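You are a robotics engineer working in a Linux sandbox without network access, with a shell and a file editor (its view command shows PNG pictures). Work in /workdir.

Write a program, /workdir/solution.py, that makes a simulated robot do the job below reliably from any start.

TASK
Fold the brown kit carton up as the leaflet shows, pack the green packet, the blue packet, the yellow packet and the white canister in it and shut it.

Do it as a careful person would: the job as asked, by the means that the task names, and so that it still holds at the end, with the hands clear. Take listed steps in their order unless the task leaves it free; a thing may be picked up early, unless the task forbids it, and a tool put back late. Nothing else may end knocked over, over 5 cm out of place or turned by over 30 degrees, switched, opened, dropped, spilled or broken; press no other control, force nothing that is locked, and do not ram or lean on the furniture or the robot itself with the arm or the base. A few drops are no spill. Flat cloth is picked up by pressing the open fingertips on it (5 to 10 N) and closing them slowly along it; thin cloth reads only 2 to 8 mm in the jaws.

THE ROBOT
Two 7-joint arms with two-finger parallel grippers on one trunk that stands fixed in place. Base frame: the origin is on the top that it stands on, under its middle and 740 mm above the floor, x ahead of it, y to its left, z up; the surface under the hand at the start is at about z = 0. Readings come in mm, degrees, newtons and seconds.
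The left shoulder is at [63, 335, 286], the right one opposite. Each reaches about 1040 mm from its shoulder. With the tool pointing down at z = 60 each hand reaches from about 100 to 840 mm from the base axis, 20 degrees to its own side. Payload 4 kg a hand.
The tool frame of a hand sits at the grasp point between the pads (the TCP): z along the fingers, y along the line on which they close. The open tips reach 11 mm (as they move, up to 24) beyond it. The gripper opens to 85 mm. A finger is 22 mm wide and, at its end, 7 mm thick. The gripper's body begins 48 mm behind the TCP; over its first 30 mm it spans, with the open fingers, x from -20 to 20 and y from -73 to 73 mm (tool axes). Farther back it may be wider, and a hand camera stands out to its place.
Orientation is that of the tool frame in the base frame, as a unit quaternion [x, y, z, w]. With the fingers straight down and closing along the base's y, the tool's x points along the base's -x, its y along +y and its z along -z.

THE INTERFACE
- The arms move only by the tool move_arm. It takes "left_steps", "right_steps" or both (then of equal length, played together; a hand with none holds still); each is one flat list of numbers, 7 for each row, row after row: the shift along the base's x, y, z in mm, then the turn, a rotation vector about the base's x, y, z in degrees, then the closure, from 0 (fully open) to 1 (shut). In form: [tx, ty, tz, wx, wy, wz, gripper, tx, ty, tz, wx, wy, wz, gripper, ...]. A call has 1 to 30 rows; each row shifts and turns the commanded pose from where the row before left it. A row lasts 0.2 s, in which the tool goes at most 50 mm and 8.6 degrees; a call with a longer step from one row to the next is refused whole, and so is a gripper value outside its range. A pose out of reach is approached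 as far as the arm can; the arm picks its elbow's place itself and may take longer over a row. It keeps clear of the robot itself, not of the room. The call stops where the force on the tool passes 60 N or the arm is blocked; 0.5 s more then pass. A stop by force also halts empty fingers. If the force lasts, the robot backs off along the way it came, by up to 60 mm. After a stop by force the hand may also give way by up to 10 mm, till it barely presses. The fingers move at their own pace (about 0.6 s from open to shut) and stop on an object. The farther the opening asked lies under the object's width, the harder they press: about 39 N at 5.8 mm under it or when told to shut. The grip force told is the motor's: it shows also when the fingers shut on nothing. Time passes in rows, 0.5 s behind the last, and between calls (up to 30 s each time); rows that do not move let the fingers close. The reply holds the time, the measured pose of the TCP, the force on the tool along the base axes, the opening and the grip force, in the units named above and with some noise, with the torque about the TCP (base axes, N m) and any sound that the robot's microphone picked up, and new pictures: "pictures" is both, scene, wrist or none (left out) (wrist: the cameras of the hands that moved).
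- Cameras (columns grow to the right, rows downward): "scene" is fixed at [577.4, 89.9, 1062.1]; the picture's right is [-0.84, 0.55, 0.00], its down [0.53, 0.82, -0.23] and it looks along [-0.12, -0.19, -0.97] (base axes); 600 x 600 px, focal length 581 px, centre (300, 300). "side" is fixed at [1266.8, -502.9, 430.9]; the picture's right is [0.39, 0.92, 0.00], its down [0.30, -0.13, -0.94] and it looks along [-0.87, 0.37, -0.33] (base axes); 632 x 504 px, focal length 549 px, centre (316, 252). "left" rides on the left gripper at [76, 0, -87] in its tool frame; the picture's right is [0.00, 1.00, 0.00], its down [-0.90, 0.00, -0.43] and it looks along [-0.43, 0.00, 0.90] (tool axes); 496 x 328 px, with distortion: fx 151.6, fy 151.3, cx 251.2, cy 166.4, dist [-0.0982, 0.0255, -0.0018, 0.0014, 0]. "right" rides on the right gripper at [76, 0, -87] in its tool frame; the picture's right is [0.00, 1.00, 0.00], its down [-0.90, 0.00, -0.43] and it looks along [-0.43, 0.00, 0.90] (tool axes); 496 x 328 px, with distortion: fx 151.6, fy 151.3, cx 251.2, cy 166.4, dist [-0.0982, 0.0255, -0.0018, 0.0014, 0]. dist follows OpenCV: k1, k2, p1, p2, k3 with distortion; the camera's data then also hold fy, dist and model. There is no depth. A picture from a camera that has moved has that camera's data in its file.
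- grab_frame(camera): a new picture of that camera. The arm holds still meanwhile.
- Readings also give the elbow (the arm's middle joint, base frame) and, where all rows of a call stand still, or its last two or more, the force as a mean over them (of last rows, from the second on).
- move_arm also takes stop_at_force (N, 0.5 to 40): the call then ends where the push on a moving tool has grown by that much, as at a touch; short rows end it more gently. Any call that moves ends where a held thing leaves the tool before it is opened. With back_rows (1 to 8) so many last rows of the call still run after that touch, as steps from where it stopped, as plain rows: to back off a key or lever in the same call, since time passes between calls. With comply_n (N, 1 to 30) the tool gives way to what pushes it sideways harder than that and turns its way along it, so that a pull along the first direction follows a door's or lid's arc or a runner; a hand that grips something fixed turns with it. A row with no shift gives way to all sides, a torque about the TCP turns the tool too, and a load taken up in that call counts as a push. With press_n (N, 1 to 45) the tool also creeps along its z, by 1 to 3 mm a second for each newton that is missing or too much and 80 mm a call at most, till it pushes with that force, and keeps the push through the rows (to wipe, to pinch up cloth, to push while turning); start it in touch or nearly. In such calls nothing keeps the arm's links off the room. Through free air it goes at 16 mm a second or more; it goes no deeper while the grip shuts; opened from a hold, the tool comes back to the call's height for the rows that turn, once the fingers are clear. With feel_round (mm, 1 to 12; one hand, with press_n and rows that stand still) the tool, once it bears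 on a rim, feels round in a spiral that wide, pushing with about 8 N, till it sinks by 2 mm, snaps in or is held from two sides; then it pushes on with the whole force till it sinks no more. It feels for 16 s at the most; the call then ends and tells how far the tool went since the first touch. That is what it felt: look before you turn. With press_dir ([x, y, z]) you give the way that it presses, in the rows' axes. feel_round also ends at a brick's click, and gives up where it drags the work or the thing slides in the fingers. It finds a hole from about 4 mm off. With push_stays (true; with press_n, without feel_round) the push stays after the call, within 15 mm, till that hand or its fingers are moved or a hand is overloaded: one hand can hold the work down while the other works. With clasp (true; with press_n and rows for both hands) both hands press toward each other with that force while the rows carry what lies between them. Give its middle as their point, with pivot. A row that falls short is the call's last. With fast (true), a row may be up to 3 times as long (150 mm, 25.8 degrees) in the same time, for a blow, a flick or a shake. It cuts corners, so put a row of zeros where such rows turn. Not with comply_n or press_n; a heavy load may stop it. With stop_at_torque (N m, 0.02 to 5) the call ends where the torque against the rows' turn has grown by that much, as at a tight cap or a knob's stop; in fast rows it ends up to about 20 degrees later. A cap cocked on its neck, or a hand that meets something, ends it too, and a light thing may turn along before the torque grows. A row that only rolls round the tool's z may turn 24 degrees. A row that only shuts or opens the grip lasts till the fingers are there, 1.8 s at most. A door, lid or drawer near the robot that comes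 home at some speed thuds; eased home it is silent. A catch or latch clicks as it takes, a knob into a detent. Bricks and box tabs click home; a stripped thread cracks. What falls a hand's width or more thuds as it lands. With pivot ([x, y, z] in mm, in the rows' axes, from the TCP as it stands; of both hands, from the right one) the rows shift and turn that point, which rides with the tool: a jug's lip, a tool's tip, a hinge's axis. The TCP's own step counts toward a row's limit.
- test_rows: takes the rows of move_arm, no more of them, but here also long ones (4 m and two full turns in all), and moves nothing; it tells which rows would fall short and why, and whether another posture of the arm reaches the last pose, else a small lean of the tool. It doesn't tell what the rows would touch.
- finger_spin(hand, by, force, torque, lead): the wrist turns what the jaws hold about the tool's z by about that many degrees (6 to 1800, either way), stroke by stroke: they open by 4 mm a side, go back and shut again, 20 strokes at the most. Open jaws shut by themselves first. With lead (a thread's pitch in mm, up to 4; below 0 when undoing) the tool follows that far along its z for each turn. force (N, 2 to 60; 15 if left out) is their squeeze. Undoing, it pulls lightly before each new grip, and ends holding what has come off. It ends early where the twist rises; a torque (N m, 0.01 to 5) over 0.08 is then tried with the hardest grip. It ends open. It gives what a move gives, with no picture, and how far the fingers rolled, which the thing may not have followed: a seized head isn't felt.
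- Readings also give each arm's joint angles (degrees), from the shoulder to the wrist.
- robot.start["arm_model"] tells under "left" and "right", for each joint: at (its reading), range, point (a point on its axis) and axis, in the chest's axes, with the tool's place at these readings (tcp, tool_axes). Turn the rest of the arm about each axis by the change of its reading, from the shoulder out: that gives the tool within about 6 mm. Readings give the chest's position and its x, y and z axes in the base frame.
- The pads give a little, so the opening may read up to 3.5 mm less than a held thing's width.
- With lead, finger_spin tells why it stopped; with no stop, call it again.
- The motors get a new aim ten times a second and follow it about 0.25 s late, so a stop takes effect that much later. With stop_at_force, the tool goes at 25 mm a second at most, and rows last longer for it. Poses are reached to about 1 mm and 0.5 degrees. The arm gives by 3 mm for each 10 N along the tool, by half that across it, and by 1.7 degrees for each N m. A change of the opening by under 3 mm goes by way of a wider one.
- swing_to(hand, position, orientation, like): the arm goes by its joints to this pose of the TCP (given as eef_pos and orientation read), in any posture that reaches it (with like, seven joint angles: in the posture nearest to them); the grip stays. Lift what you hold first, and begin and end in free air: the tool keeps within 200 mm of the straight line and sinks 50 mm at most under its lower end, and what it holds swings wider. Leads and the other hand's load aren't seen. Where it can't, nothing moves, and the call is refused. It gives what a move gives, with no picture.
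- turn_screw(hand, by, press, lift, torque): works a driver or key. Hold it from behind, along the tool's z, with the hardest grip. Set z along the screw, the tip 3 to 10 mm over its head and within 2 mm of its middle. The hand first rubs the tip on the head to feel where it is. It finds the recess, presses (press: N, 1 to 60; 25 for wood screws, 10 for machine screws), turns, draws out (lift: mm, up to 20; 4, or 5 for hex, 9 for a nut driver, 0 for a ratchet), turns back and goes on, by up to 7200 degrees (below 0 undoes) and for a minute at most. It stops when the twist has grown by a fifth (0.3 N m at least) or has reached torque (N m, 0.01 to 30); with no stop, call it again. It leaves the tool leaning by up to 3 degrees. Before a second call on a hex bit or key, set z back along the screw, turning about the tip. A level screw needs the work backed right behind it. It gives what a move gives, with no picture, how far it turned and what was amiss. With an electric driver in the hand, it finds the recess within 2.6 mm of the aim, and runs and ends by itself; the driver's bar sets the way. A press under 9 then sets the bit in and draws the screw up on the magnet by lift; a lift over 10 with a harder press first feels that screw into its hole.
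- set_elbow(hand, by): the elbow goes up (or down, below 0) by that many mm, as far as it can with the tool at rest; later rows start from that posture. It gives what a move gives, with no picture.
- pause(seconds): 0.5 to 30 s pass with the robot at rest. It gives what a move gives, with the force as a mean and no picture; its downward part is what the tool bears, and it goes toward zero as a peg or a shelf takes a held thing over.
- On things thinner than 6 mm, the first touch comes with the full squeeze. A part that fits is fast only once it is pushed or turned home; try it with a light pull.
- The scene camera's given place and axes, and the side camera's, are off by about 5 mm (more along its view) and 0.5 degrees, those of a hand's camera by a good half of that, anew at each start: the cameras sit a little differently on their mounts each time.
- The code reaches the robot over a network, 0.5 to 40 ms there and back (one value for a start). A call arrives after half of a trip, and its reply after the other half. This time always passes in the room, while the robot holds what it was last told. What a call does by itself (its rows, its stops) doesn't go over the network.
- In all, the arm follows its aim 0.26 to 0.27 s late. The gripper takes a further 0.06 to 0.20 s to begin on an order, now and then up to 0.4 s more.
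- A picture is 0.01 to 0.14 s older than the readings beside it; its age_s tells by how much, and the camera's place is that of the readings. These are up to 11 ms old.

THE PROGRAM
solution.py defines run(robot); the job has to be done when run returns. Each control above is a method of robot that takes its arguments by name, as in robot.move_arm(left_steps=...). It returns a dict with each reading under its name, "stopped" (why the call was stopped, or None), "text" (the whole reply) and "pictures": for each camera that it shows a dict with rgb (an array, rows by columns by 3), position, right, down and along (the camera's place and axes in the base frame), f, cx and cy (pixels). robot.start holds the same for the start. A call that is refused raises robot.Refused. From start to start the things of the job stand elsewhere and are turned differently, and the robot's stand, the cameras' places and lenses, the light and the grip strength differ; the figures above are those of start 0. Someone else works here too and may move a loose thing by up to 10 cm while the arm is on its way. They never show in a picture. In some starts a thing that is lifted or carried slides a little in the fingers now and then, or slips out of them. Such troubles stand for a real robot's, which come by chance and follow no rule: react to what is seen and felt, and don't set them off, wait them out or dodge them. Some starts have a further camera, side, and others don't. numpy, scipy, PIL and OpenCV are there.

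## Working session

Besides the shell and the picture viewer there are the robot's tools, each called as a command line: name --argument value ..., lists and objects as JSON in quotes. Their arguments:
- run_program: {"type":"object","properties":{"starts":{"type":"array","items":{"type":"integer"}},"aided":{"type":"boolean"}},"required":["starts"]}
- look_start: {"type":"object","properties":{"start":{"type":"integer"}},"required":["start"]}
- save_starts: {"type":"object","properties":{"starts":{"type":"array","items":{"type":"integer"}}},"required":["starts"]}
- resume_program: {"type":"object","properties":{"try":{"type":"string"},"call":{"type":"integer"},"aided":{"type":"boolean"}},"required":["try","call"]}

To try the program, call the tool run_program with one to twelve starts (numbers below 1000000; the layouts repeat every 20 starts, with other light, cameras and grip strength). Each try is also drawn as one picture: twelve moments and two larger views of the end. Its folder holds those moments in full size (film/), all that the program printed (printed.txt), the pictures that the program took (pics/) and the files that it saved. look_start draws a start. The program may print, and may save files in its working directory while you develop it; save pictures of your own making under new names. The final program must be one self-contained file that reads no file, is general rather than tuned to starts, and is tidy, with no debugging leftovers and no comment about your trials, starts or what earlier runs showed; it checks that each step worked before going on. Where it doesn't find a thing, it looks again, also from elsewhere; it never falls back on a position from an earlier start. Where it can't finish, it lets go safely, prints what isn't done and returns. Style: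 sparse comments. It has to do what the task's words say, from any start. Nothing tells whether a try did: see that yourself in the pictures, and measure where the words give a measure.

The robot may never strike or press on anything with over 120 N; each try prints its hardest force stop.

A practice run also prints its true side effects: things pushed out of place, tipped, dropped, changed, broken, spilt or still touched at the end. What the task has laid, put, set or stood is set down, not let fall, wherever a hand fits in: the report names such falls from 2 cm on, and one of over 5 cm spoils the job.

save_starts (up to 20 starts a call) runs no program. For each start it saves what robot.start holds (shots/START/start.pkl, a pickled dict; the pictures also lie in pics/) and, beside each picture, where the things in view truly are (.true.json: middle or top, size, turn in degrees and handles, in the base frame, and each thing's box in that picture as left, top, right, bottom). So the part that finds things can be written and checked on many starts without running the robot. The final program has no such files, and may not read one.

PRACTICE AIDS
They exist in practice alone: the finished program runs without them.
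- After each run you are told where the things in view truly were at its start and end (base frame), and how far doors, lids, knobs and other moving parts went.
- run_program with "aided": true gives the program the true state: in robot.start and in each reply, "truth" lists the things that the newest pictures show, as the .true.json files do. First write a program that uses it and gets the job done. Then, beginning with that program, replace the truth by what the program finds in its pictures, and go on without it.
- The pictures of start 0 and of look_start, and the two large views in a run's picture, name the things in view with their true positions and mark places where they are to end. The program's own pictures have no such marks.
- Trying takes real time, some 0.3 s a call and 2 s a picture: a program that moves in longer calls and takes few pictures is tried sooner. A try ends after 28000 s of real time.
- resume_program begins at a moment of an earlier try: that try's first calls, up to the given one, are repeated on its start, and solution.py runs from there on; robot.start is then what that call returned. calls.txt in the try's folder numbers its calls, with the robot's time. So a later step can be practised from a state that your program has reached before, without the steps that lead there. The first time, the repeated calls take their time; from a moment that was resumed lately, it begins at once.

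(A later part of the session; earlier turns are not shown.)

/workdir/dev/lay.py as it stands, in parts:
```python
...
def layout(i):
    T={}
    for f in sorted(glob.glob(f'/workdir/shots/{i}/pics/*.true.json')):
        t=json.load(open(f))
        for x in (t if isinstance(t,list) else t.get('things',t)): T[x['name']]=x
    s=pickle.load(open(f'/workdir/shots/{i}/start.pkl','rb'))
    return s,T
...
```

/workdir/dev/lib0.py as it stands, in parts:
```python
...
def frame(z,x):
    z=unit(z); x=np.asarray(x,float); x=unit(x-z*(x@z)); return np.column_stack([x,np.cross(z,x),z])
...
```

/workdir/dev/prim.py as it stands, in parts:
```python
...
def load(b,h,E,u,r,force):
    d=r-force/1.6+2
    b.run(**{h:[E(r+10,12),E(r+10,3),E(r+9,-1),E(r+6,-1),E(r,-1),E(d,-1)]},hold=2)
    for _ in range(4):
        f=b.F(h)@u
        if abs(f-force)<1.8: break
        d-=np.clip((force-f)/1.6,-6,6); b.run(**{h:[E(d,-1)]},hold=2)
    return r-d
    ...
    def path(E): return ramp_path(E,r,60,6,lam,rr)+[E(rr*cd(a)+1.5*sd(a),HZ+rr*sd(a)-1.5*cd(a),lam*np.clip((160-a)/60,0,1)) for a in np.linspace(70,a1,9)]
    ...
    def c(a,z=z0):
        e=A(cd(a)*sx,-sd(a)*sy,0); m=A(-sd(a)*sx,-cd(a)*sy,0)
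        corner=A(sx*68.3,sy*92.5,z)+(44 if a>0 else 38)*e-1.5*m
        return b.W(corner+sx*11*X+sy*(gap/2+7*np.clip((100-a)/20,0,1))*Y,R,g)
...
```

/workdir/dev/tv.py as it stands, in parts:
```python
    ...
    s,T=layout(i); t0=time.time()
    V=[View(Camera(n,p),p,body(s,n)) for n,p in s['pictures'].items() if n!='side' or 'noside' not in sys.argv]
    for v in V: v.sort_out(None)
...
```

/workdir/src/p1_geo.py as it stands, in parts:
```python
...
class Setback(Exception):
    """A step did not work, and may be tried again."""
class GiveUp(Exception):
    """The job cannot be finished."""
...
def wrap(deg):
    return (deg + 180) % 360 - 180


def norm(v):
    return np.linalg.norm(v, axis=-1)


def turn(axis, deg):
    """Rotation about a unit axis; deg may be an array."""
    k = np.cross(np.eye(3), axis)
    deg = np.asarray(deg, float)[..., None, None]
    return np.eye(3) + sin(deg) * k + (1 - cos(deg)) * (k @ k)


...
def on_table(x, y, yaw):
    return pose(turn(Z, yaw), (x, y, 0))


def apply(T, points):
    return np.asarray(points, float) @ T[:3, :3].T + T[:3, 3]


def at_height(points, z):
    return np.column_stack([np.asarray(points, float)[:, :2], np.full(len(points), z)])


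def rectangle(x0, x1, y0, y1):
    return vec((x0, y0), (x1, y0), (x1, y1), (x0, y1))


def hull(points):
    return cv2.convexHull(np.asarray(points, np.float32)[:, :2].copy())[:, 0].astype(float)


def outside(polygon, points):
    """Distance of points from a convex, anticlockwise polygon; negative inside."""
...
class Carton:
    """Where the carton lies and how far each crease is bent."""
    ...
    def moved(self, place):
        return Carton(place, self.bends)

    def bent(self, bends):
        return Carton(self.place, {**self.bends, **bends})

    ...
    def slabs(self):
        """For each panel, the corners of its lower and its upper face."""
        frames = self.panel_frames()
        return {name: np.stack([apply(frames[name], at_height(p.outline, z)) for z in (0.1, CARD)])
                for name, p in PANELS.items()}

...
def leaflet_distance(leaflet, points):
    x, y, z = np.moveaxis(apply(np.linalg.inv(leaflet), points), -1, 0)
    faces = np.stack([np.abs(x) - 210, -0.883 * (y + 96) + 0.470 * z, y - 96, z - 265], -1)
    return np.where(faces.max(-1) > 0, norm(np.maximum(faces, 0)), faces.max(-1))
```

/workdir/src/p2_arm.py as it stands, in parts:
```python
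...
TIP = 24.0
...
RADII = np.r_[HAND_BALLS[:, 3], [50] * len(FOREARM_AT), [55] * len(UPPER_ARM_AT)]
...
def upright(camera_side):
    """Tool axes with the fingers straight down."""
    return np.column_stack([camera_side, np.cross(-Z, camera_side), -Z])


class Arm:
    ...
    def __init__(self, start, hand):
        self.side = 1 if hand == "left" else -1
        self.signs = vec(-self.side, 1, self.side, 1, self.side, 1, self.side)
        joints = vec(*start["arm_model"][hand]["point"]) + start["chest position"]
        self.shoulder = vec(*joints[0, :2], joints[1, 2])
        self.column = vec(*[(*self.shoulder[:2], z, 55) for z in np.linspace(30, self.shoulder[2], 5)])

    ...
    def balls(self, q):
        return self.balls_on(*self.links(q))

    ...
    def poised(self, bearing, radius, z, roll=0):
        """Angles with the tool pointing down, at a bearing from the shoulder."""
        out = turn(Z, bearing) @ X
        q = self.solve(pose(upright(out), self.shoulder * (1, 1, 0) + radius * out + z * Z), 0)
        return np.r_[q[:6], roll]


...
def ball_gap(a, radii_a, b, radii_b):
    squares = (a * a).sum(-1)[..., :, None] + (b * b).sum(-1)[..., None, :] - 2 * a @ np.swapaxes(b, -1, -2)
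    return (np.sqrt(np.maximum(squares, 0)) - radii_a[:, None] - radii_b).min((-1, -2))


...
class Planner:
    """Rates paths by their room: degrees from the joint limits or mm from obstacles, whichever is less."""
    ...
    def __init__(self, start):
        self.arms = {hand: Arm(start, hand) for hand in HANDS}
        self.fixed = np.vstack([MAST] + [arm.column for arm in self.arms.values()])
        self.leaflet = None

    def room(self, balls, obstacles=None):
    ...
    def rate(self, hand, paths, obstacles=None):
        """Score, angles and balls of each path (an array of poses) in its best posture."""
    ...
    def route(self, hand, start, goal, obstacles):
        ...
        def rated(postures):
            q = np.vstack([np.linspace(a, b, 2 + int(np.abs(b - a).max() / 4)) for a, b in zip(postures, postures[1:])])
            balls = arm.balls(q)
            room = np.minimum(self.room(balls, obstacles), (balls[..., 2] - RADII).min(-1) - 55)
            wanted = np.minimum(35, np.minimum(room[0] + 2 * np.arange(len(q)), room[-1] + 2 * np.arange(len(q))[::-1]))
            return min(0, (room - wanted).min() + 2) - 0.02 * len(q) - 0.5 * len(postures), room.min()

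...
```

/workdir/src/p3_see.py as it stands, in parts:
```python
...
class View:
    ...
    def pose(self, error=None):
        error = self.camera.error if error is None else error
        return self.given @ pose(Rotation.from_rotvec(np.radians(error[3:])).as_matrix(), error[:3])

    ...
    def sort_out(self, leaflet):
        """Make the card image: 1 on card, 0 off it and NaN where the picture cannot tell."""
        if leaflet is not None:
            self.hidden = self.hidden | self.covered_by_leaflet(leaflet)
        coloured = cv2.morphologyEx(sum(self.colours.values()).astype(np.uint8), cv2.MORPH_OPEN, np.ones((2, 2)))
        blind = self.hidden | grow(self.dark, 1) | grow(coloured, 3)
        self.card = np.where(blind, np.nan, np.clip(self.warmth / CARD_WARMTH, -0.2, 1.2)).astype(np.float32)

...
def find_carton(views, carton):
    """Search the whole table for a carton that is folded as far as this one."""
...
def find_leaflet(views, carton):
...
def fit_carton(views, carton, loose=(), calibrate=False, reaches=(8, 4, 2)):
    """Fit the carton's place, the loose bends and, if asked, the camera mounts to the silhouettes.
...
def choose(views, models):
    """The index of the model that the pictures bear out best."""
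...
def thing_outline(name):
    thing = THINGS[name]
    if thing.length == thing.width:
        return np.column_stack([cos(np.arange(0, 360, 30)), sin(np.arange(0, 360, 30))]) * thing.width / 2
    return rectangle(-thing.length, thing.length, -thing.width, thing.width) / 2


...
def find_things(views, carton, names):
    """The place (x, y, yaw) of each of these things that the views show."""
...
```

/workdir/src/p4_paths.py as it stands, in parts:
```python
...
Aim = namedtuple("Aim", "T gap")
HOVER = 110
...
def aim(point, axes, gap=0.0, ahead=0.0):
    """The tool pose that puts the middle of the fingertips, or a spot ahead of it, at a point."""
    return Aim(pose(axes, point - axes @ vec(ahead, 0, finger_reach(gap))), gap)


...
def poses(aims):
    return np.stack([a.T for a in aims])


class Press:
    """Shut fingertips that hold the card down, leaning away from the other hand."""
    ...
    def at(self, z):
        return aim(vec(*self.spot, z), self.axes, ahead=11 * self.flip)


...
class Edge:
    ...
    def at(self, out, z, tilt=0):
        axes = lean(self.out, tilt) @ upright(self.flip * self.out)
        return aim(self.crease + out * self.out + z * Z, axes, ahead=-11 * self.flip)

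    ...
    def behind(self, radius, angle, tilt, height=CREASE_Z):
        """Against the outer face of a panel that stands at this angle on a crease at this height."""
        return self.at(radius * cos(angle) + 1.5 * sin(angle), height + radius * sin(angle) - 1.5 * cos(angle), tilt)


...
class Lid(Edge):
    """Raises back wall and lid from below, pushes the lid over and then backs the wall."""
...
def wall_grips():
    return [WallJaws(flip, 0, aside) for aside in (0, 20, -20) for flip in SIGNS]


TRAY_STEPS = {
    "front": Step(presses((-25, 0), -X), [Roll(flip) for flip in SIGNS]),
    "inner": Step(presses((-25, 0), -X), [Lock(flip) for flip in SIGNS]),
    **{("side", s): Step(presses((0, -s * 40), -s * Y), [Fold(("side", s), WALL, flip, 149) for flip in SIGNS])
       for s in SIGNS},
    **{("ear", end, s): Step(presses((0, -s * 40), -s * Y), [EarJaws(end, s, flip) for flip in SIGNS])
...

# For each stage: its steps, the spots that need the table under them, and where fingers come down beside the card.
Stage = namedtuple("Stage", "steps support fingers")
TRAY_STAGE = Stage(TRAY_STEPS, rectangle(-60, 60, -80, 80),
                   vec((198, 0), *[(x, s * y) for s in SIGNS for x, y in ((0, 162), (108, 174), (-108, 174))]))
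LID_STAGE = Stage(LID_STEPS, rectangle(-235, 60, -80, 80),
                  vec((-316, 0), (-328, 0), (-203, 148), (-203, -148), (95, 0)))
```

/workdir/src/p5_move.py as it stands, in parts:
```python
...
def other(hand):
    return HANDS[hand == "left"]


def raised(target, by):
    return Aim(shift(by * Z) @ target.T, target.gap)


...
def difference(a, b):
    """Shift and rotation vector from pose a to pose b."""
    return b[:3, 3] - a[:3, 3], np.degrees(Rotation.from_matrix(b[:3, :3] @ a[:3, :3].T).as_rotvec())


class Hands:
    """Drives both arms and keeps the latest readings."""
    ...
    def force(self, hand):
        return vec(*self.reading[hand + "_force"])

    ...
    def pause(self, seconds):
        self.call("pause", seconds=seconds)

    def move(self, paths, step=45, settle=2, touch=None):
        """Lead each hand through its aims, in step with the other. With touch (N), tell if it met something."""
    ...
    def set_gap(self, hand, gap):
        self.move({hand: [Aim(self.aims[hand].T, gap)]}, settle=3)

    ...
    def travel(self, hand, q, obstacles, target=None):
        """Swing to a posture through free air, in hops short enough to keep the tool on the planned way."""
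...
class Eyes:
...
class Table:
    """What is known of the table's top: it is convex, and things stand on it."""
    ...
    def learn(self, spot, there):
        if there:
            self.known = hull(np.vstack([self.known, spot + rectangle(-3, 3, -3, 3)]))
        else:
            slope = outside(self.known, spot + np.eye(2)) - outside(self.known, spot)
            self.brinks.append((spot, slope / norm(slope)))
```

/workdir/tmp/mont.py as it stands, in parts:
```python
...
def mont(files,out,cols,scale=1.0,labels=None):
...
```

```bash
cd /workdir && cat > src/p6_job.py <<'E'


# ---------------------------------------------------------------- the job

LOCKED = {"front": 90, "top": 90, "inner": 90, **{("side", s): 89 for s in SIGNS},
          **{("ear", 1, s): 90 for s in SIGNS}}
SHUT = {"back": 89, "lid": 91, "flap": 88, **{("wing", s): 89 for s in SIGNS}}


def thing_corners(name, place):
    return apply(on_table(*place), at_height(thing_outline(name), 0))


def thing_radius(name):
    return norm(thing_outline(name)).max()


def slide_routes(start, goal):
    """Ways to slide the carton from one place to another, each as a list of places."""
    spin = wrap(goal[2] - start[2])
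    spins = [spin, spin - 360 * np.sign(spin)] if abs(spin) > 120 else [spin]
    for spin, pivot in itertools.product(spins, (-110, 68, -250) if abs(spin) > 5 else (0,)):
        a, b = (apply(on_table(*place), pivot * X) for place in (start, goal))
        shares = np.linspace(0, 1, 3 + int(max(norm(b - a) / 45, abs(spin) / 10)))
        yield [vec(*(a + t * (b - a) - pivot * turn(Z, start[2] + t * spin) @ X)[:2], start[2] + t * spin) for t in shares]


class Job:
    def __init__(self, robot):
        self.planner = Planner(robot.start)
        self.hands = Hands(robot, self.planner)
        self.eyes = Eyes(self.hands)
        self.carton = self.table = None
        self.things, self.packed = {}, []
        self.parked = set()

    def steps(self):
        return [
            ("finding the things", self.survey),
            *[("folding the sides", self.fold, ("side", s), 10, 79) for s in SIGNS],
            *[("folding the ears", self.fold_ear, ("ear", end, s)) for end in SIGNS for s in SIGNS],
            ("raising the front wall", self.roll_front),
            ("locking the front wall", self.lock_front),
            *[("creasing the wings", self.fold, ("wing", s), 5, 76) for s in SIGNS],
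            ("creasing the flap", self.fold, "flap", 0, 30),
            ("loosening the back wall", self.loosen_back),
            ("raising the back wall", self.raise_back),
            *[(f"packing the {name}", self.pack, name) for name in THINGS],
            ("shutting the lid", self.shut),
        ]

    def attempt(self, action, *arguments):
        for tries_left in (3, 2, 1, 0):
            try:
                return action(*arguments)
            except Setback as setback:
                print(f"Setback: {setback}")
                self.withdraw()
                if not tries_left:
                    raise GiveUp(str(setback)) from setback

    # ------------------------------------------------------------ getting about

    def obstacles(self):
        """Balls on the parts of the carton that stand higher than its walls."""
        points = [np.zeros((1, 3))]
        for slab in self.carton.slabs().values() if self.carton else ():
            points += [slab[1], (slab[1] + np.roll(slab[1], 1, 0)) / 2, slab[1].mean(0, keepdims=True)]
        points = np.vstack(points)
        points = np.vstack([points[:1], points[points[:, 2] > 60]])
        return np.column_stack([points, np.full(len(points), 6)])

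    def placed(self, target):
        return Aim(self.carton.frame @ target.T, target.gap)

    def do(self, hand, path, **how):
        return self.hands.move({hand: [self.placed(target) for target in path]}, **how)

    def go(self, hand, q, target=None):
        self.parked.discard(hand)
        self.hands.travel(hand, q, self.obstacles(), target)

    def one_hand(self, paths, cost=0):
        obstacles = {hand: np.vstack([self.obstacles(), self.hands.balls(other(hand))]) for hand in HANDS}
        return self.planner.one_hand(np.stack(paths), obstacles, cost)

    def rise(self, hand, z=HOVER):
        """Let go of any card and lift the fingertips straight up."""
        target = self.hands.aims[hand]
        if self.hands.width(hand) > target.gap + 1.5:
            target = Aim(target.T, min(85, self.hands.width(hand) + 16))
            self.hands.set_gap(hand, target.gap)
        below = z + TIP - target.T[2, 3]
        if below > 15:
            self.hands.move({hand: [raised(target, below)]}, settle=0)

    def park(self, hand):
        arm = self.planner.arms[hand]
        postures = [arm.poised(arm.side * bearing, 330, 375) for bearing in (40, 70, 100, 15)]
        hidden = np.arange(4.0)
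        if self.carton and "scene" in self.eyes.cameras:
            eye = vec(*self.hands.robot.start["pictures"]["scene"]["position"])
            spots = [self.carton.corners()[::3]] + [thing_corners(*thing) for thing in self.things.values()]
            sight = eye + np.linspace(0.3, 1, 20)[:, None, None] * (np.vstack(spots) - eye)
            hidden += [(ball_gap(np.swapaxes(sight, 0, 1), np.zeros(20), arm.balls(q), RADII) < 15).sum() for q in postures]
        self.go(hand, postures[hidden.argmin()])
        self.parked.add(hand)

    def withdraw(self, *order):
        busy = [hand for hand in order or sorted(HANDS, key=lambda h: -self.hands.pose(h)[2, 3]) if hand not in self.parked]
        for hand in busy:
            self.rise(hand)
            self.park(hand)

    # ------------------------------------------------------------ looking

    def look_from(self, posture_of):
        """Views from each hand's camera in the given postures; the hands are parked again afterwards."""
        views = []
        for hand in HANDS:
            for q in posture_of(hand):
                self.go(hand, q)
                views += self.eyes.look([hand])
            self.withdraw(hand)
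        return views

    def postures_over(self, hand, spot, sides, z):
        """For each side on which the camera is to be, the posture that gets the hand nearest over a spot."""
        offsets = vec(*itertools.product(range(-150, 151, 50), range(-200, 201, 50)))
        obstacles = np.vstack([self.obstacles(), self.hands.balls(other(hand))])
        for side in sides:
            paths = np.stack([[pose(upright(side), vec(*spot[:2] + d, z) - 30 * side)] for d in offsets])
            score, q, _ = self.planner.rate(hand, paths, obstacles)
            best = (np.minimum(score, 20) - 0.05 * norm(offsets)).argmax()
            if score[best] > 5:
                yield q[best, 0]

    def survey(self):
        self.planner.leaflet = self.carton = None
        for hand in HANDS:
            self.rise(hand, 335)
        self.withdraw()
        views = self.eyes.look()
        for round_ in (((-60, 330), (-5, 420)), ((-100, 330), (20, 520)), ((130, 330), (-30, 500))):
            arms = self.planner.arms
            views += self.look_from(lambda h: [arms[h].poised(arms[h].side * bearing * (1 if bearing > 0 or h == "right" else 1), r, 380, 0) for bearing, r in round_])
            carton = find_carton(views, Carton((0, 0, 0)))
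            leaflet = carton and find_leaflet(views, carton)
            if leaflet is not None:
                break
        if carton is None:
            raise Setback("the carton is not to be seen")
        self.carton, self.planner.leaflet = carton, leaflet
        if leaflet is not None:
            self.planner.floor = 55
        centre, across = apply(carton.frame, -60 * X), carton.frame[:3, 1]
        views += self.look_from(lambda hand: self.postures_over(hand, centre, (across, -across), 190))
        for view in views:
            view.sort_out(leaflet)
        self.carton, agreement = fit_carton(views, carton, calibrate=True, reaches=(12, 6, 3, 2))
        if agreement < 0.7:
            raise Setback("the pictures of the blank disagree")
        self.note_things(views)
        standing = [apply(self.carton.frame, at_height(rectangle(-270, 150, -85, 85), 0))[:, :2]]
        standing += [ball[:2] + rectangle(-30, 30, -30, 30) for ball in self.planner.fixed]
        standing += [thing_corners(*thing)[:, :2] for thing in self.things.values()]
        if leaflet is not None:
            standing.append(apply(leaflet, at_height(rectangle(-180, 180, -90, -20), 0))[:, :2])
        self.table = Table(np.vstack(standing))

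    def note_things(self, views, names=THINGS):
        found = find_things(views, self.carton, [name for name in names if name not in self.packed])
        self.things.update({name: (name, place) for name, place in found.items()})
        return found

    def look(self, cameras=None, scan=()):
        """Bring the carton's model up to date. The bends in scan are searched over their whole range."""
        views = self.eyes.look(cameras)
        carton = self.carton
        for _ in range(2):
            carton, agreement = fit_carton(views, carton, [name for name, bend in carton.bends.items() if bend])
            for name in scan:
                models = [carton.bent({name: bend}) for bend in np.arange(0.1, 115, 8)]
                carton = models[choose(views, models)]
            if scan:
                carton, agreement = fit_carton(views, carton, [name for name, bend in carton.bends.items() if bend])
            if agreement > 0.45:
                self.carton = carton
                return views
            carton = find_carton(views, self.carton)
            if carton is None:
                break
        raise Setback("the carton is not as expected")

    def look_close(self, scan=()):
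        """Look with the hands at work; it is a setback if the carton has been moved meanwhile."""
        before = self.carton.corners()
        place = self.carton.place
        self.look(scan=scan)
        if norm(self.carton.place[:2] - place[:2]) > 25 or abs(wrap(self.carton.place[2] - place[2])) > 10:
            raise Setback("the carton has moved")

    def look_round(self, scan=()):
        self.withdraw()
        self.note_things(self.look(scan=scan))

    def search_for(self, name):
        """Look for a thing from over its last known place, and then from all round the carton."""
        spots = [self.things[name][1]] if name in self.things else []
        spots += [apply(self.carton.frame, vec(x, y, 0)) for x, y in ((0, 0), (0, 280), (0, -280), (-300, 0), (280, 0))]
        for spot in spots:
            views = self.look_from(lambda hand: itertools.islice(self.postures_over(hand, spot, (X, Y, -Y), 300), 1))
            if name in self.note_things(views):
                return
        raise GiveUp(f"the {name} is not to be seen")

    # ------------------------------------------------------------ making room

    def table_under(self, points):
        """Feel for the table wherever it is not yet known to be."""
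        while True:
            doubt = self.table.doubt(points)
            if not 0 < doubt.max() < np.inf:
                return doubt.max() == 0
            spot = points[doubt.argmax(), :2]
            paths = [[aim(vec(*spot, z), upright(side)) for z in (HOVER, 12, -6)] for side in (X, -X, Y, -Y)]
            way = self.one_hand([poses(path) for path in paths])
            there = False
            if way.score > 0:
                hover, near, below = paths[way.index]
                self.go(way.hand, way.q[0], hover)
                there = self.hands.move({way.hand: [raised(near, 20)]}) or self.hands.move({way.hand: [below]}, touch=4)
                self.withdraw()
            self.table.learn(spot, there)

    def footprints(self, places):
        """Convex outlines of the carton at these places: one for the tray, one for the lid."""
        corners = self.carton.moved((0, 0, 0)).corners()
        parts = [at_height(hull(corners[side]), 0) for side in (corners[:, 0] > -128, corners[:, 0] < -70)]
        return [[apply(on_table(*place), part)[:, :2] for part in parts] for place in places]

    def clearances(self, parts):
        """The gap from each part of a footprint to the robot's three feet and to the leaflet."""
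        feet = vec((0, 0), *[arm.shoulder[:2] for arm in self.planner.arms.values()])
        gaps = [outside(part, feet) - 50 for part in parts]
        if self.planner.leaflet is not None:
            stand = apply(self.planner.leaflet, at_height(STAND, 0))[:, :2]
            gaps += [[min(outside(part, stand).min(), outside(stand, part).min()) - 15] for part in parts]
        return np.concatenate(gaps)

    def keep_out(self, stage, route):
        """A function that tells how far points are from the carton's way and from where fingers will come down."""
        prints = self.footprints(route)
        zones = [hull(np.vstack([a[i], b[i]])) for a, b in zip(prints, prints[1:] + prints[-1:]) for i in range(2)]
        fingers = apply(on_table(*route[-1]), at_height(stage.fingers, 0))[:, :2]
        margin = 12 if len(route) > 1 else 2

        def distance(points):
            card = np.min([outside(zone, points) for zone in zones], 0) - margin
            return np.minimum(card, norm(points[..., None, :2] - fingers).min(-1) - 16 - margin)
        return distance

    def in_the_way(self, distance):
        return [name for name, thing in self.things.items() if distance(thing_corners(*thing)).min() < 0]

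    def way_to(self, place):
        """A route to a place that meets nothing fixed, with the hand and the grip that can take the carton along."""
        tools = wall_grips() if self.carton.bends["inner"] > 60 else [Press((0, 0), u, 0, 1) for u in (X, -X, Y, -Y)]
        for route in slide_routes(self.carton.place, place):
            gaps = vec(*map(self.clearances, self.footprints(route)))
            if (gaps >= np.minimum(gaps[0] - 3, 10)).all():
                frames = [on_table(*p) for p in route]
                way = self.one_hand([[frames[0] @ t.keys[0].T] + [f @ t.keys[1].T for f in frames] +
                                     [frames[-1] @ t.keys[0].T] for t in tools], np.linspace(0, 4, len(tools)))
                if way.score > 0:
                    return route, way, tools[way.index]
        return None

    def best_station(self, stage, steps, ratings):
        """Where the carton should lie for these steps, and how to get it there."""
        here = self.carton.place
        yaws = np.arange(-180, 180, 15) if self.carton.bends["inner"] > 60 else [here[2]]
        places = [here] + [vec(x, y, yaw) for x in range(200, 600, 35) for y in range(-300, 301, 40) for yaw in yaws]
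        support = np.stack([apply(on_table(*place), at_height(stage.support, 0)) for place in places])
        doubts = self.table.doubt(support.reshape(-1, 3)).reshape(len(places), -1).max(1)
        moves = vec(*places) - here
        costs = 0.03 * doubts + 0.01 * norm(moves[:, :2]) + 0.01 * np.abs(wrap(moves[:, 2])) + 2 * moves.any(1)
        best = 3 - costs[np.isfinite(costs)].max(), None, None
        for i in np.argsort(costs):
            place, score = places[i], 20
            if score - costs[i] <= best[0]:
                break
            if self.clearances(self.footprints([place])[0])[stage.clear].min() < 20:
                continue
            for name in list(steps):
                key = name, *place
                if key not in ratings:
                    ratings[key] = stage.steps[name].plan(self.planner, self.carton.moved(place))[0].score
                score = min(score, ratings[key])
                if score < 3 or score - costs[i] <= best[0]:
                    steps.insert(0, steps.pop(steps.index(name)))
                    break
            else:
                passage = self.way_to(place) if i else ([here], None, None)
                if passage:
                    value = score - costs[i] - len(self.in_the_way(self.keep_out(stage, passage[0])))
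                    best = max(best, (value, place, passage), key=lambda entry: entry[0])
        if best[1] is None:
            raise GiveUp("there is no place where both hands can work on the carton")
        return best[1], best[2]

    def settle(self, stage):
        """Slide the carton to where the hands can do this stage."""
        ratings = {}
        while True:
            place, (route, _, _) = self.best_station(stage, list(stage.steps), ratings)
            if self.table_under(apply(on_table(*place), at_height(stage.support, 0))):
                break
        self.clear(stage, route)
        if len(route) > 1:
            self.slide(place)
            self.look_round()

    def slide(self, place):
        passage = self.way_to(place)
        if passage is None:
            raise Setback("the carton cannot be slid there")
        route, way, tool = passage
        self.go(way.hand, way.q[0], self.placed(tool.keys[0]))
        self.look_close()
        if isinstance(tool, Press):
            self.press(way.hand, tool, 6)
        else:
            self.grip_wall(way.hand, tool)
        hold = np.linalg.inv(on_table(*route[0])) @ self.hands.aims[way.hand].T
        self.hands.move({way.hand: [Aim(on_table(*p) @ hold, 0) for p in route]}, step=25)
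        self.carton = self.carton.moved(route[-1])

    def clear(self, stage, route):
        """Take the things that lie in the carton's or the fingers' way to a free spot."""
        distance = self.keep_out(stage, route)
        for _ in range(8):
            names = self.in_the_way(distance)
            if not names:
                return
            self.set_aside(names[0], distance)
        raise Setback("things keep lying in the way")

    def set_aside(self, name, distance):
        start = self.things[name][1]
        spots = vec(*itertools.product(range(0, 800, 25), range(-750, 751, 25)))
        room = distance(spots) - thing_radius(name) - 12
        for spot in [place for n, place in self.things.values() if n != name]:
            room = np.minimum(room, norm(spots - spot[:2]) - 85)
        room = np.minimum(room, norm(spots[:, None] - self.planner.fixed[:, :2]).min(1) - 190)
        if self.planner.leaflet is not None:
            room = np.minimum(room, leaflet_distance(self.planner.leaflet, at_height(spots, 60)) - 110)
        spots, room = spots[room > 0], room[room > 0]
        pads = spots[:, None] + rectangle(-30, 30, -30, 30)
        for _ in range(12):
            doubt = self.table.doubt(pads.reshape(-1, 2)).reshape(-1, 4).max(1)
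            cost = norm(spots - start[:2]) - 2 * np.minimum(room, 25) + 2 * doubt + 60 * (doubt > 0)
            if not np.isfinite(cost).any():
                break
            i = cost.argmin()
            targets = [(*spots[i], start[2] + spin) for spin in (0, 45, -45, 90)]
            if self.plan_carry(name, targets, True) and self.table_under(pads[i]):
                self.carry(name, targets, 0, True)
                self.look_round()
                return
            spots, room, pads = (np.delete(array, i, 0) for array in (spots, room, pads))
        if self.carton.bends["inner"] < 60:
            raise GiveUp(f"there is no free spot for the {name}")
        self.pack(name)

    # ------------------------------------------------------------ carrying things

    def finger_room(self, name, centre, axes, gap):
        """How far the open fingers stay from other things and from standing card."""
        block = vec(*itertools.product((-11, 0, 11), (-gap / 2 - 7, -gap / 2, gap / 2, gap / 2 + 7), (0,)))
        fingers = centre + block @ axes.T
        shapes = [thing_corners(*thing) for n, thing in self.things.items() if n != name]
        shapes += [slab.reshape(-1, 3) for n, slab in self.carton.slabs().items() if slab[..., 2].max() > 9]
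        return min([outside(hull(shape), fingers).min() for shape in shapes], default=50)

    def plan_carry(self, name, targets, lengthwise):
        """The hand and the path that take a thing to one of these places; lengthwise grips only where allowed."""
        thing, (x, y, yaw) = THINGS[name], self.things[name][1]
        grips = [(spin, thing.width, 0) for spin in ((0, 180) if thing.length > thing.width else range(0, 360, 30))]
        if lengthwise and thing.length > thing.width:
            grips += [(spin, thing.length, 8) for spin in (90, 270)]
        back, side, _ = apply(np.linalg.inv(self.carton.frame), vec(x, y, 0))
        detour = []
        if self.carton.bends["back"] > 20 and back < -30 and not -72 < back < 72 > abs(side):
            wide = np.copysign(max(abs(side), 200), side)
            detour = list(apply(self.carton.frame, vec((back, wide, 0), (20, np.copysign(170, side), 0))))
        options = []
        for (spin, width, cost), (to_x, to_y, to_yaw) in itertools.product(grips, targets):
            axes = upright(turn(Z, yaw + spin) @ X)
            rooms = {gap: self.finger_room(name, vec(x, y, 0), axes, gap) for gap in (width + 24, width + 12)}
            gap = max(rooms, key=lambda g: min(rooms[g], 5))
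            for swing in {wrap(to_yaw + half - yaw - spin * (thing.length == thing.width)) for half in (0, 180)}:
                if rooms[gap] > 1 and abs(swing) < 140:
                    stops = vec((x, y, 0), *detour, (to_x, to_y, 0))
                    way = np.r_[0, np.cumsum(norm(np.diff(stops, axis=0)) + 1)]
                    aloft = [aim(vec(*[np.interp(t * way[-1], way, c) for c in stops.T[:2]], 72),
                                 turn(Z, t * swing) @ axes) for t in np.linspace(0, 1, 9)]
                    keys = [raised(aloft[0], 50), raised(aloft[0], -66), *aloft, raised(aloft[-1], -66)]
                    options.append((keys, width, gap, cost + max(0, 8 - rooms[gap]) + abs(swing) / 45))
        if options:
            way = self.one_hand([poses(option[0]) for option in options], vec(*[option[3] for option in options]))
            if way.score + options[way.index][3] > -2:
                return way, *options[way.index][:3]
        return None

    def carry(self, name, targets, floor, lengthwise=False):
        """Pick a thing up and set it down at one of the targets, on a floor at this height."""
        hand = None
        for _ in range(4):
            plan = self.plan_carry(name, targets, lengthwise)
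            if plan is None:
                raise Setback(f"the {name} cannot be gripped where it lies")
            way, (hover, down, *aloft, land), width, gap = plan
            if way.hand == hand and norm(difference(self.hands.aims[hand].T, hover.T)[0]) < 12 > norm(
                    difference(self.hands.aims[hand].T, hover.T)[1]):
                break
            if hand and way.hand != hand:
                self.withdraw()
            hand = way.hand
            self.go(hand, way.q[0], Aim(hover.T, gap))
            if name not in self.note_things(self.look()):
                self.withdraw()
                self.search_for(name)
                hand = None
        else:
            raise Setback(f"the {name} does not lie still")
        self.hands.move({hand: [Aim(hover.T, gap), Aim(raised(down, 26).T, gap)]})
        if self.hands.move({hand: [Aim(down.T, gap)]}, touch=5):
            raise Setback(f"a finger came down on something beside the {name}")
        self.hands.set_gap(hand, 0)
        if abs(self.hands.width(hand) + 1.5 - width) > 3.5:
            raise Setback(f"the jaws did not get the {name} alone")
        try:
            self.hands.move({hand: aloft[:1] * 2 + aloft + aloft[-1:]}, step=35)
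            if self.hands.width(hand) < width - 8:
                raise Setback(f"the {name} slipped out")
            self.hands.move({hand: [raised(land, floor + 38)]})
        finally:
            if self.hands.width(hand) > 8:
                T = self.hands.aims[hand].T
                self.hands.move({hand: [raised(Aim(T, 0), land.T[2, 3] + floor - 4 - T[2, 3])]}, touch=3)
                self.hands.set_gap(hand, self.hands.width(hand) + 11)
        self.things[name] = name, vec(*targets[0])
        self.rise(hand)
        return hand

    def is_inside(self, name, place):
        x, y, _ = np.abs(apply(np.linalg.inv(self.carton.frame), thing_corners(name, place))).max(0)
        return x < 70 and y < 84

    def pack(self, name):
        if name in self.packed:
            return
        self.withdraw()
        if name not in self.note_things(self.look()):
            self.search_for(name)
        if not self.is_inside(*self.things[name]):
            slot = apply(self.carton.frame, vec(*THINGS[name].slot, 0))
            targets = [(*slot[:2], self.carton.place[2])]
            if self.plan_carry(name, targets, False) is None:
                self.set_aside(name, lambda points: self.keep_out(LID_STAGE, [self.carton.place])(points) - 50)
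            hand = self.carry(name, targets, CARD)
            found = self.note_things(self.look([hand, "scene"]), [name])
            self.withdraw()
            if name not in found:
                self.search_for(name)
            if not self.is_inside(*self.things[name]):
                raise Setback(f"the {name} is not in the carton")
        self.packed.append(name)
        del self.things[name]

    # ------------------------------------------------------------ folding

    def press(self, hand, tool, depth=17):
        self.do(hand, [tool.at(z) for z in (14, 8, *np.linspace(CARD, CARD - depth, 7))])
        if self.hands.force(hand)[2] < 0.8 * depth:
            raise Setback("the fingers find no support under the card")

    def grip_wall(self, hand, tool):
        self.do(hand, [tool.at(68, 62, 40), tool.at(68, 28, 40)], step=20)
        self.hands.set_gap(hand, 0)
        if not 6 < self.hands.width(hand) < 13:
            raise Setback("the jaws did not get the front wall")

    def approach(self, name):
        """Make room for a step and bring the holding hand over its spot."""
        stage = TRAY_STAGE if name in TRAY_STEPS else LID_STAGE
        self.withdraw()
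        if stage is not self.stage or stage.steps[name].plan(self.planner, self.carton)[0].score < 2:
            self.settle(stage)
            self.stage = stage
        self.clear(stage, [self.carton.place])
        step = stage.steps[name]
        hold, work = step.plan(self.planner, self.carton)
        if hold.score < 0:
            raise Setback("the hands cannot reach the carton")
        self.go(hold.hand, hold.q[0], self.placed(step.holds[hold.index].keys[0]))
        self.look_close([hold.hand, "scene"])
        return hold.hand, step.holds[hold.index], work, step.works[work.index]

    def engage(self, name):
        """Hold the carton with one hand and bring the other over its work."""
        holder, hold, work, tool = self.approach(name)
        if isinstance(hold, Press):
            self.press(holder, hold)
        elif isinstance(hold, Tuck):
            self.do(holder, [hold.corner.at(69, z, 0) for z in (66, 60, 57, 54, 51, 48, 45)])
        else:
            self.grip_wall(holder, hold)
        self.go(work.hand, work.q[0], self.placed(tool.keys[0]))
        self.look_close()
        return holder, hold, work.hand, tool

    def loosen(self, hand, tool, force, rise, shrink=0):
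        """Bend a flat panel for the first time: press on its edge and let friction carry it up."""
        r = tool.length

        def push():
            return self.hands.force(hand) @ self.carton.frame[:3, :3] @ tool.out

        self.do(hand, [tool.at(r + 10, 40)], settle=0)
        for _ in range(3):
            bite = force / 1.6 - 2
            self.do(hand, [tool.at(r + d, z) for d, z in ((10, 12), (10, 3), (9, -1), (6, -1), (0, -1), (-bite, -1))])
            for _ in range(4):
                if abs(push() - force) < 1.8:
                    break
                bite += np.clip((force - push()) / 1.6, -6, 6)
                self.do(hand, [tool.at(r - bite, -1)])
            self.do(hand, [tool.at(np.sqrt(r * r - z * z) - bite - shrink * (z / rise) ** 2, z)
                           for z in np.linspace(0, rise, 7)[1:]])
            carried = push() > 3
            self.do(hand, [tool.at(r + 8, rise)])
            if carried:
                self.carton = self.carton.bent({tool.name: 3})
                self.look_close([hand, other(hand), "scene"])
                return
        raise Setback("the fingers slide off the card's edge")

    def check_bend(self, name, expected, least):
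        self.carton = self.carton.bent({name: expected})
        self.look_round([name])
        if self.carton.bends[name] < least:
            raise Setback(f"the crease keeps only {self.carton.bends[name]:.0f} degrees")

    def fold(self, name, dwell, least):
        holder, _, hand, tool = self.engage(name)
        if self.carton.bends[name] < 10:
            self.loosen(hand, tool, 15, 0.46 * tool.length)
        self.do(hand, tool.path)
        self.carton = self.carton.bent({name: least + 6})
        if dwell:
            self.hands.pause(dwell)
        self.do(hand, tool.leave, step=15)
        self.withdraw(hand, holder)
        self.check_bend(name, least + 6, least)

    def fold_ear(self, name):
        holder, _, hand, tool = self.engage(name)
        self.do(hand, tool.path)
        self.hands.pause(3)
        self.do(hand, tool.leave)
        self.withdraw(hand, holder)
        self.check_bend(name, 88, 68)

    def roll_front(self):
        holder, _, hand, tool = self.engage("front")
        if self.carton.bends["front"] < 10:
            self.loosen(hand, tool, 11, 50, 3)
        self.do(hand, tool.path + tool.push[:4])
        for target in tool.push[4:]:
            if norm(self.hands.force(hand)) < 12:
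                self.do(hand, [target], step=6)
        self.hands.pause(3)
        self.do(hand, tool.leave, step=15)
        self.carton = self.carton.bent({"top": 55, "inner": 16})
        self.check_bend("front", 52, 30)

    def lock_front(self):
        holder, _, hand, tool = self.engage("inner")
        self.do(hand, tool.path[:2])
        self.do(hand, tool.path[2:4], step=8)
        self.do(hand, tool.path[4:], step=4)
        self.withdraw(holder)
        self.hands.heard = ""
        self.do(hand, tool.down, step=4)
        self.do(hand, tool.finish[:1], settle=4)
        self.do(hand, tool.finish[1:], step=3, settle=4)
        width, clicked = self.hands.width(hand), "click" in self.hands.heard
        self.do(hand, [tool.at(68, 12, 30)], settle=3)
        self.do(hand, [tool.at(68, HOVER, 30)])
        self.withdraw()
        if width > 11.5 and not clicked:
            raise Setback("the tabs did not go home")
        self.carton = self.carton.bent(LOCKED)
        self.look_round()

    def loosen_back(self):
        holder, _, hand, tool = self.engage("pinch")
        self.do(hand, [tool.at(0, 55, 60), tool.at(0, 55), tool.at(0, 55), tool.at(0, 25)])
        self.do(hand, [tool.at(0, 0)], settle=4)
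        self.do(hand, [tool.at(angle, 0) for angle in range(5, 46, 5)])
        self.do(hand, [tool.at(45, 55)], settle=3)
        self.do(hand, [tool.at(45, 55, 55)])
        self.withdraw(hand, holder)
        self.check_bend("back", 10, 4)

    def raise_back(self):
        holder, _, hand, tool = self.engage("back")
        self.do(hand, tool.path)
        self.do(hand, [tool.at(60, 200, 25), tool.at(200, 200, 25)], step=25)
        self.carton = self.carton.bent({"back": 45})
        self.withdraw(hand, holder)
        self.check_bend("back", 45, 25)

    def shut(self):
        front, jaws, rear, lid = self.engage("lid")
        self.do(rear, lid.path)
        self.do(rear, lid.push, step=12)
        self.do(front, [jaws.corner.at(69, 66, 0), jaws.corner.at(100, 66, 0), jaws.corner.at(100, 130, 0),
                        *[jaws.at(41, 125, 70)] * 3, jaws.at(41, 105, 70), jaws.at(40, 92, 70)])
        back = Lid(lid.flip, jaws.y)
        self.do(rear, [lid.behind(75, 140, 25, 50.7), lid.at(5, 100, 25), back.at(14, 60, 20), back.at(12, 35, 7),
                       back.at(4, 35, 7), back.at(1, 35, 7)], step=20)
        for x, z in ((69, 85), (62, 79), (55, 75), (50, 73), (49, 70), (50, 67), (52, 64), (57, 62), (64, 60), (70, 57), (72, 54), (72, 52)):
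            self.do(front, [jaws.at(x - 35, z, 70)])
            if self.hands.force(front)[2] > 20:
                raise Setback("the flap does not go in")
        self.hands.pause(10)
        self.do(front, [jaws.at(37, HOVER, 70)], step=15)
        self.do(rear, [back.at(15, 35, 7), back.at(15, HOVER, 7)])
        self.carton = self.carton.bent(SHUT)
        self.withdraw()
        self.check_bend("lid", 91, 84)


def run(robot):
    job = Job(robot)
    steps = job.steps()
    for done, (_, action, *arguments) in enumerate(steps):
        try:
            job.attempt(action, *arguments)
        except (GiveUp, Setback) as reason:
            job.let_go()
            print(f"Gave up because {reason}. Not done: {', '.join(dict.fromkeys(step[0] for step in steps[done:]))}.")
            return
    print("The carton is folded, packed and shut.")
E
python3 - <<'E'
import re
s=open('/workdir/src/p6_job.py').read()
s=s.replace('''        self.carton = self.table = None
''','''        self.carton = self.table = self.stage = None
''')
s=s.replace('''    def look_close(self, scan=()):
        """Look with the hands at work; it is a setback if the carton has been moved meanwhile."""
        before = self.carton.corners()
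        place = self.carton.place
        self.look(scan=scan)
''','''    def look_close(self, cameras=None):
        """Look with the hands at work; it is a setback if the carton has been moved meanwhile."""
        place = self.carton.place
        self.look(cameras)
''')
s=s.replace('''        for round_ in (((-60, 330), (-5, 420)), ((-100, 330), (20, 520)), ((130, 330), (-30, 500))):
            arms = self.planner.arms
            views += self.look_from(lambda h: [arms[h].poised(arms[h].side * bearing * (1 if bearing > 0 or h == "right" else 1), r, 380, 0) for bearing, r in round_])
''','''        arms = self.planner.arms
        for posts in (((95, 330), (-5, 380)), ((60, 500), (-30, 480)), ((130, 330), (15, 540))):
            views += self.look_from(lambda h: [arms[h].poised(arms[h].side * bearing, r, 380) for bearing, r in posts])
''')
s=s.replace('''        self.planner.leaflet = self.carton = None
''','''        self.planner.leaflet, self.planner.floor, self.carton = None, 275, None
''')
s=s.replace('''        if leaflet is not None:
            self.planner.floor = 55
''','''        self.planner.floor = 55
''')
s=s.replace('''    # ------------------------------------------------------------ getting about
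''','''    def let_go(self):
        for hand in HANDS:
            try:
                self.withdraw(hand)
            except Setback as setback:
                print(f"The {hand} hand stays where it is: {setback}")

    # ------------------------------------------------------------ getting about
''')
open('/workdir/src/p6_job.py','w').write(s)
s=open('/workdir/src/p2_arm.py').read()
s=s.replace("        self.leaflet = None\n","        self.leaflet, self.floor = None, 0\n").replace(".min(-1) - 55)",".min(-1) - self.floor)")
open('/workdir/src/p2_arm.py','w').write(s)
s=open('/workdir/src/p4_paths.py').read()
s=s.replace('''# For each stage: its steps, the spots that need the table under them, and where fingers come down beside the card.
Stage = namedtuple("Stage", "steps support fingers")''','''# A stage has its steps, the spots that need the table under them, the spots where fingers come down beside
# the card, and which of the gaps in Job.clearances must be open.
Stage = namedtuple("Stage", "steps support fingers clear")''')
s=s.replace("(108, 174), (-108, 174))]))","(108, 174), (-108, 174))]),\n                   [0, 1, 2, 6])").replace("(-203, -148), (95, 0)))","(-203, -148), (95, 0)), slice(None))")
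open('/workdir/src/p4_paths.py','w').write(s)
E
cat > dev/tst.py <<'E'
import sys,time,types; sys.path[:0]=['dev','tmp']; from lay import *; from mont import mont
globals().update(lib('p1_geo','p2_arm','p3_see','p4_paths','p5_move','p6_job'))
np.set_printoptions(precision=0,suppress=True,linewidth=200)
LF=pickle.load(open('tmp/leaf.pkl','rb'))
def mk(i):
    s,T=layout(i); j=Job(types.SimpleNamespace(start=s)); t=T['brown kit carton']; j.carton=Carton((*t['centre'][:2],t['yaw']-90))
    j.planner.leaflet=lf=on_table(*LF[i]); j.planner.floor=55
    j.things={n:(n,vec(*T[n]['centre'][:2],T[n]['yaw'])) for n in THINGS}
    st=[apply(j.carton.frame, at_height(rectangle(-270, 150, -85, 85), 0))[:, :2]]+[b[:2] + rectangle(-30, 30, -30, 30) for b in j.planner.fixed]+[thing_corners(*t)[:, :2] for t in j.things.values()]+[apply(lf, at_height(rectangle(-180, 180, -90, -20), 0))[:, :2]]
    j.table=Table(np.vstack(st))
    j.hands.balls=lambda h:np.c_[j.planner.arms[h].balls(j.planner.arms[h].poised(j.planner.arms[h].side*40,330,375)),RADII]
    return j
ims=[]
def px(P): P=np.asarray(P)[...,:2]; return np.stack([300-P[...,1]*.33,290-P[...,0]*.33],-1).round().astype(np.int32)
for i in map(int,sys.argv[1:]) if len(sys.argv)>1 else range(20):
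    j=mk(i); im=np.full((350,600,3),255,np.uint8); out=[]
    def dr(c,col): [cv2.polylines(im,[px(s[1])],True,col,1) for s in c.slabs().values()]
    cv2.polylines(im,[px(j.table.known)],True,(150,150,150)); cv2.polylines(im,[px(apply(j.planner.leaflet,at_height(STAND,0)))],True,(0,0,0),2)
    for b in j.planner.fixed: cv2.circle(im,tuple(map(int,px(b))),16,(0,0,0))
    for t in j.things.values(): cv2.fillPoly(im,[px(thing_corners(*t))],(200,0,200))
    dr(j.carton,(170,170,170))
    for stage,col in((TRAY_STAGE,(0,0,255)),(LID_STAGE,(255,0,0))):
        t=time.time(); R={}
        try: pl,(route,way,tool)=j.best_station(stage,list(stage.steps),R)
        except GiveUp: out.append('NONE'); break
        sc={k[0]:v for k,v in R.items() if k[1:]==tuple(pl)}; k=min(sc,key=sc.get)
        out.append(f"{pl} {sc[k]:.0f} {k} dbt{j.table.doubt(apply(on_table(*pl),at_height(stage.support,0))).max():.0f} way{len(j.in_the_way(j.keep_out(stage,route)))} {time.time()-t:.0f}s")
        j.carton=j.carton.moved(pl); dr(j.carton,col)
        j.carton=j.carton.bent({**LOCKED,('ear',-1,1):88,('ear',-1,-1):88})
    print(i,*out,sep=' | ',flush=True); ims.append(im)
mont(ims,'tmp/m.png',4,.75)
E
python3 dev/tv.py > /dev/null; timeout 560 python3 dev/tst.py
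```

```text
0 | [480.  20.  29.] 23 inner dbt61 way0 1s | [ 375. -180.  -90.] 14 lid dbt0 way0 16s
1 | [515.  20.  59.] 21 ('side', 1) dbt113 way2 2s | [480.  20.  90.] 14 lid dbt69 way2 20s
2 | [ 410. -100.   58.] 22 inner dbt19 way2 1s | [ 375. -220.  -90.] 14 lid dbt10 way2 21s
3 | [480. -60. -28.] 21 ('side', -1) dbt234 way2 1s | [ 305. -220. -105.] 14 lid dbt119 way2 25s
4 | [480. -20. -31.] 21 ('side', -1) dbt244 way2 1s | [ 305. -220. -105.] 14 lid dbt112 way2 25s
5 | [515.  20.  35.] 20 front dbt48 way1 1s | [445.  20. 120.] 14 lid dbt18 way2 18s
6 | [445.  20.  19.] 19 ('ear', -1, 1) dbt51 way1 1s | [305. 100. 105.] 13 lid dbt2 way1 18s
7 | [410. -20.   9.] 17 front dbt1 way2 1s | [ 305. -100. -105.] 14 lid dbt0 way1 15s
8 | [410. -60.  64.] 22 inner dbt0 way1 1s | [ 375. -100.  135.] 14 lid dbt4 way2 16s
9 | [515. -20. -36.] 22 front dbt189 way2 1s | [ 305. -220. -105.] 14 lid dbt25 way2 24s
10 | [ 515. -140. -186.] 26 ('ear', 1, 1) dbt115 way1 1s | [ 375. -180. -135.] 14 lid dbt80 way0 13s
11 | [ 480. -100. -176.] 24 ('ear', 1, 1) dbt119 way1 0s | [305.  20. 150.] 13 lid dbt62 way0 15s
12 | [410. -20.  14.] 17 ('side', 1) dbt0 way1 1s | [375.  20.  90.] 13 lid dbt0 way0 16s
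13 | [ 410. -100.   48.] 19 inner dbt44 way2 1s | [ 305. -220. -105.] 14 lid dbt20 way2 20s
14 | [400. -47.  46.] 15 ('side', 1) dbt0 way0 1s | [ 375. -100.  -90.] 14 lid dbt19 way2 19s
15 | [445.  20.  24.] 18 ('side', 1) dbt125 way0 1s | [ 270. -100.  150.] 13 lid dbt16 way2 21s
16 | [410. -20.   9.] 17 front dbt43 way1 1s | [ 305. -180. -105.] 14 lid dbt5 way2 20s
17 | [ 445. -260.    3.] 16 ('ear', -1, -1) dbt88 way0 1s | [ 305. -300. -120.] 14 lid dbt95 way1 17s
18 | [ 445. -100.   39.] 21 ('side', 1) dbt0 way2 1s | [375.  60.  90.] 13 lid dbt0 way0 20s
19 | [410. -20.   9.] 17 front dbt11 way1 1s | [ 305. -140. -105.] 14 lid dbt0 way0 15sTraceback (most recent call last):
  File "/workdir/dev/tv.py", line 15, in <module>
    c=find_blank(V); t1=time.time(); lf=find_leaflet(V,c); t2=time.time()
      ^^^^^^^^^^
NameError: name 'find_blank' is not defined
```

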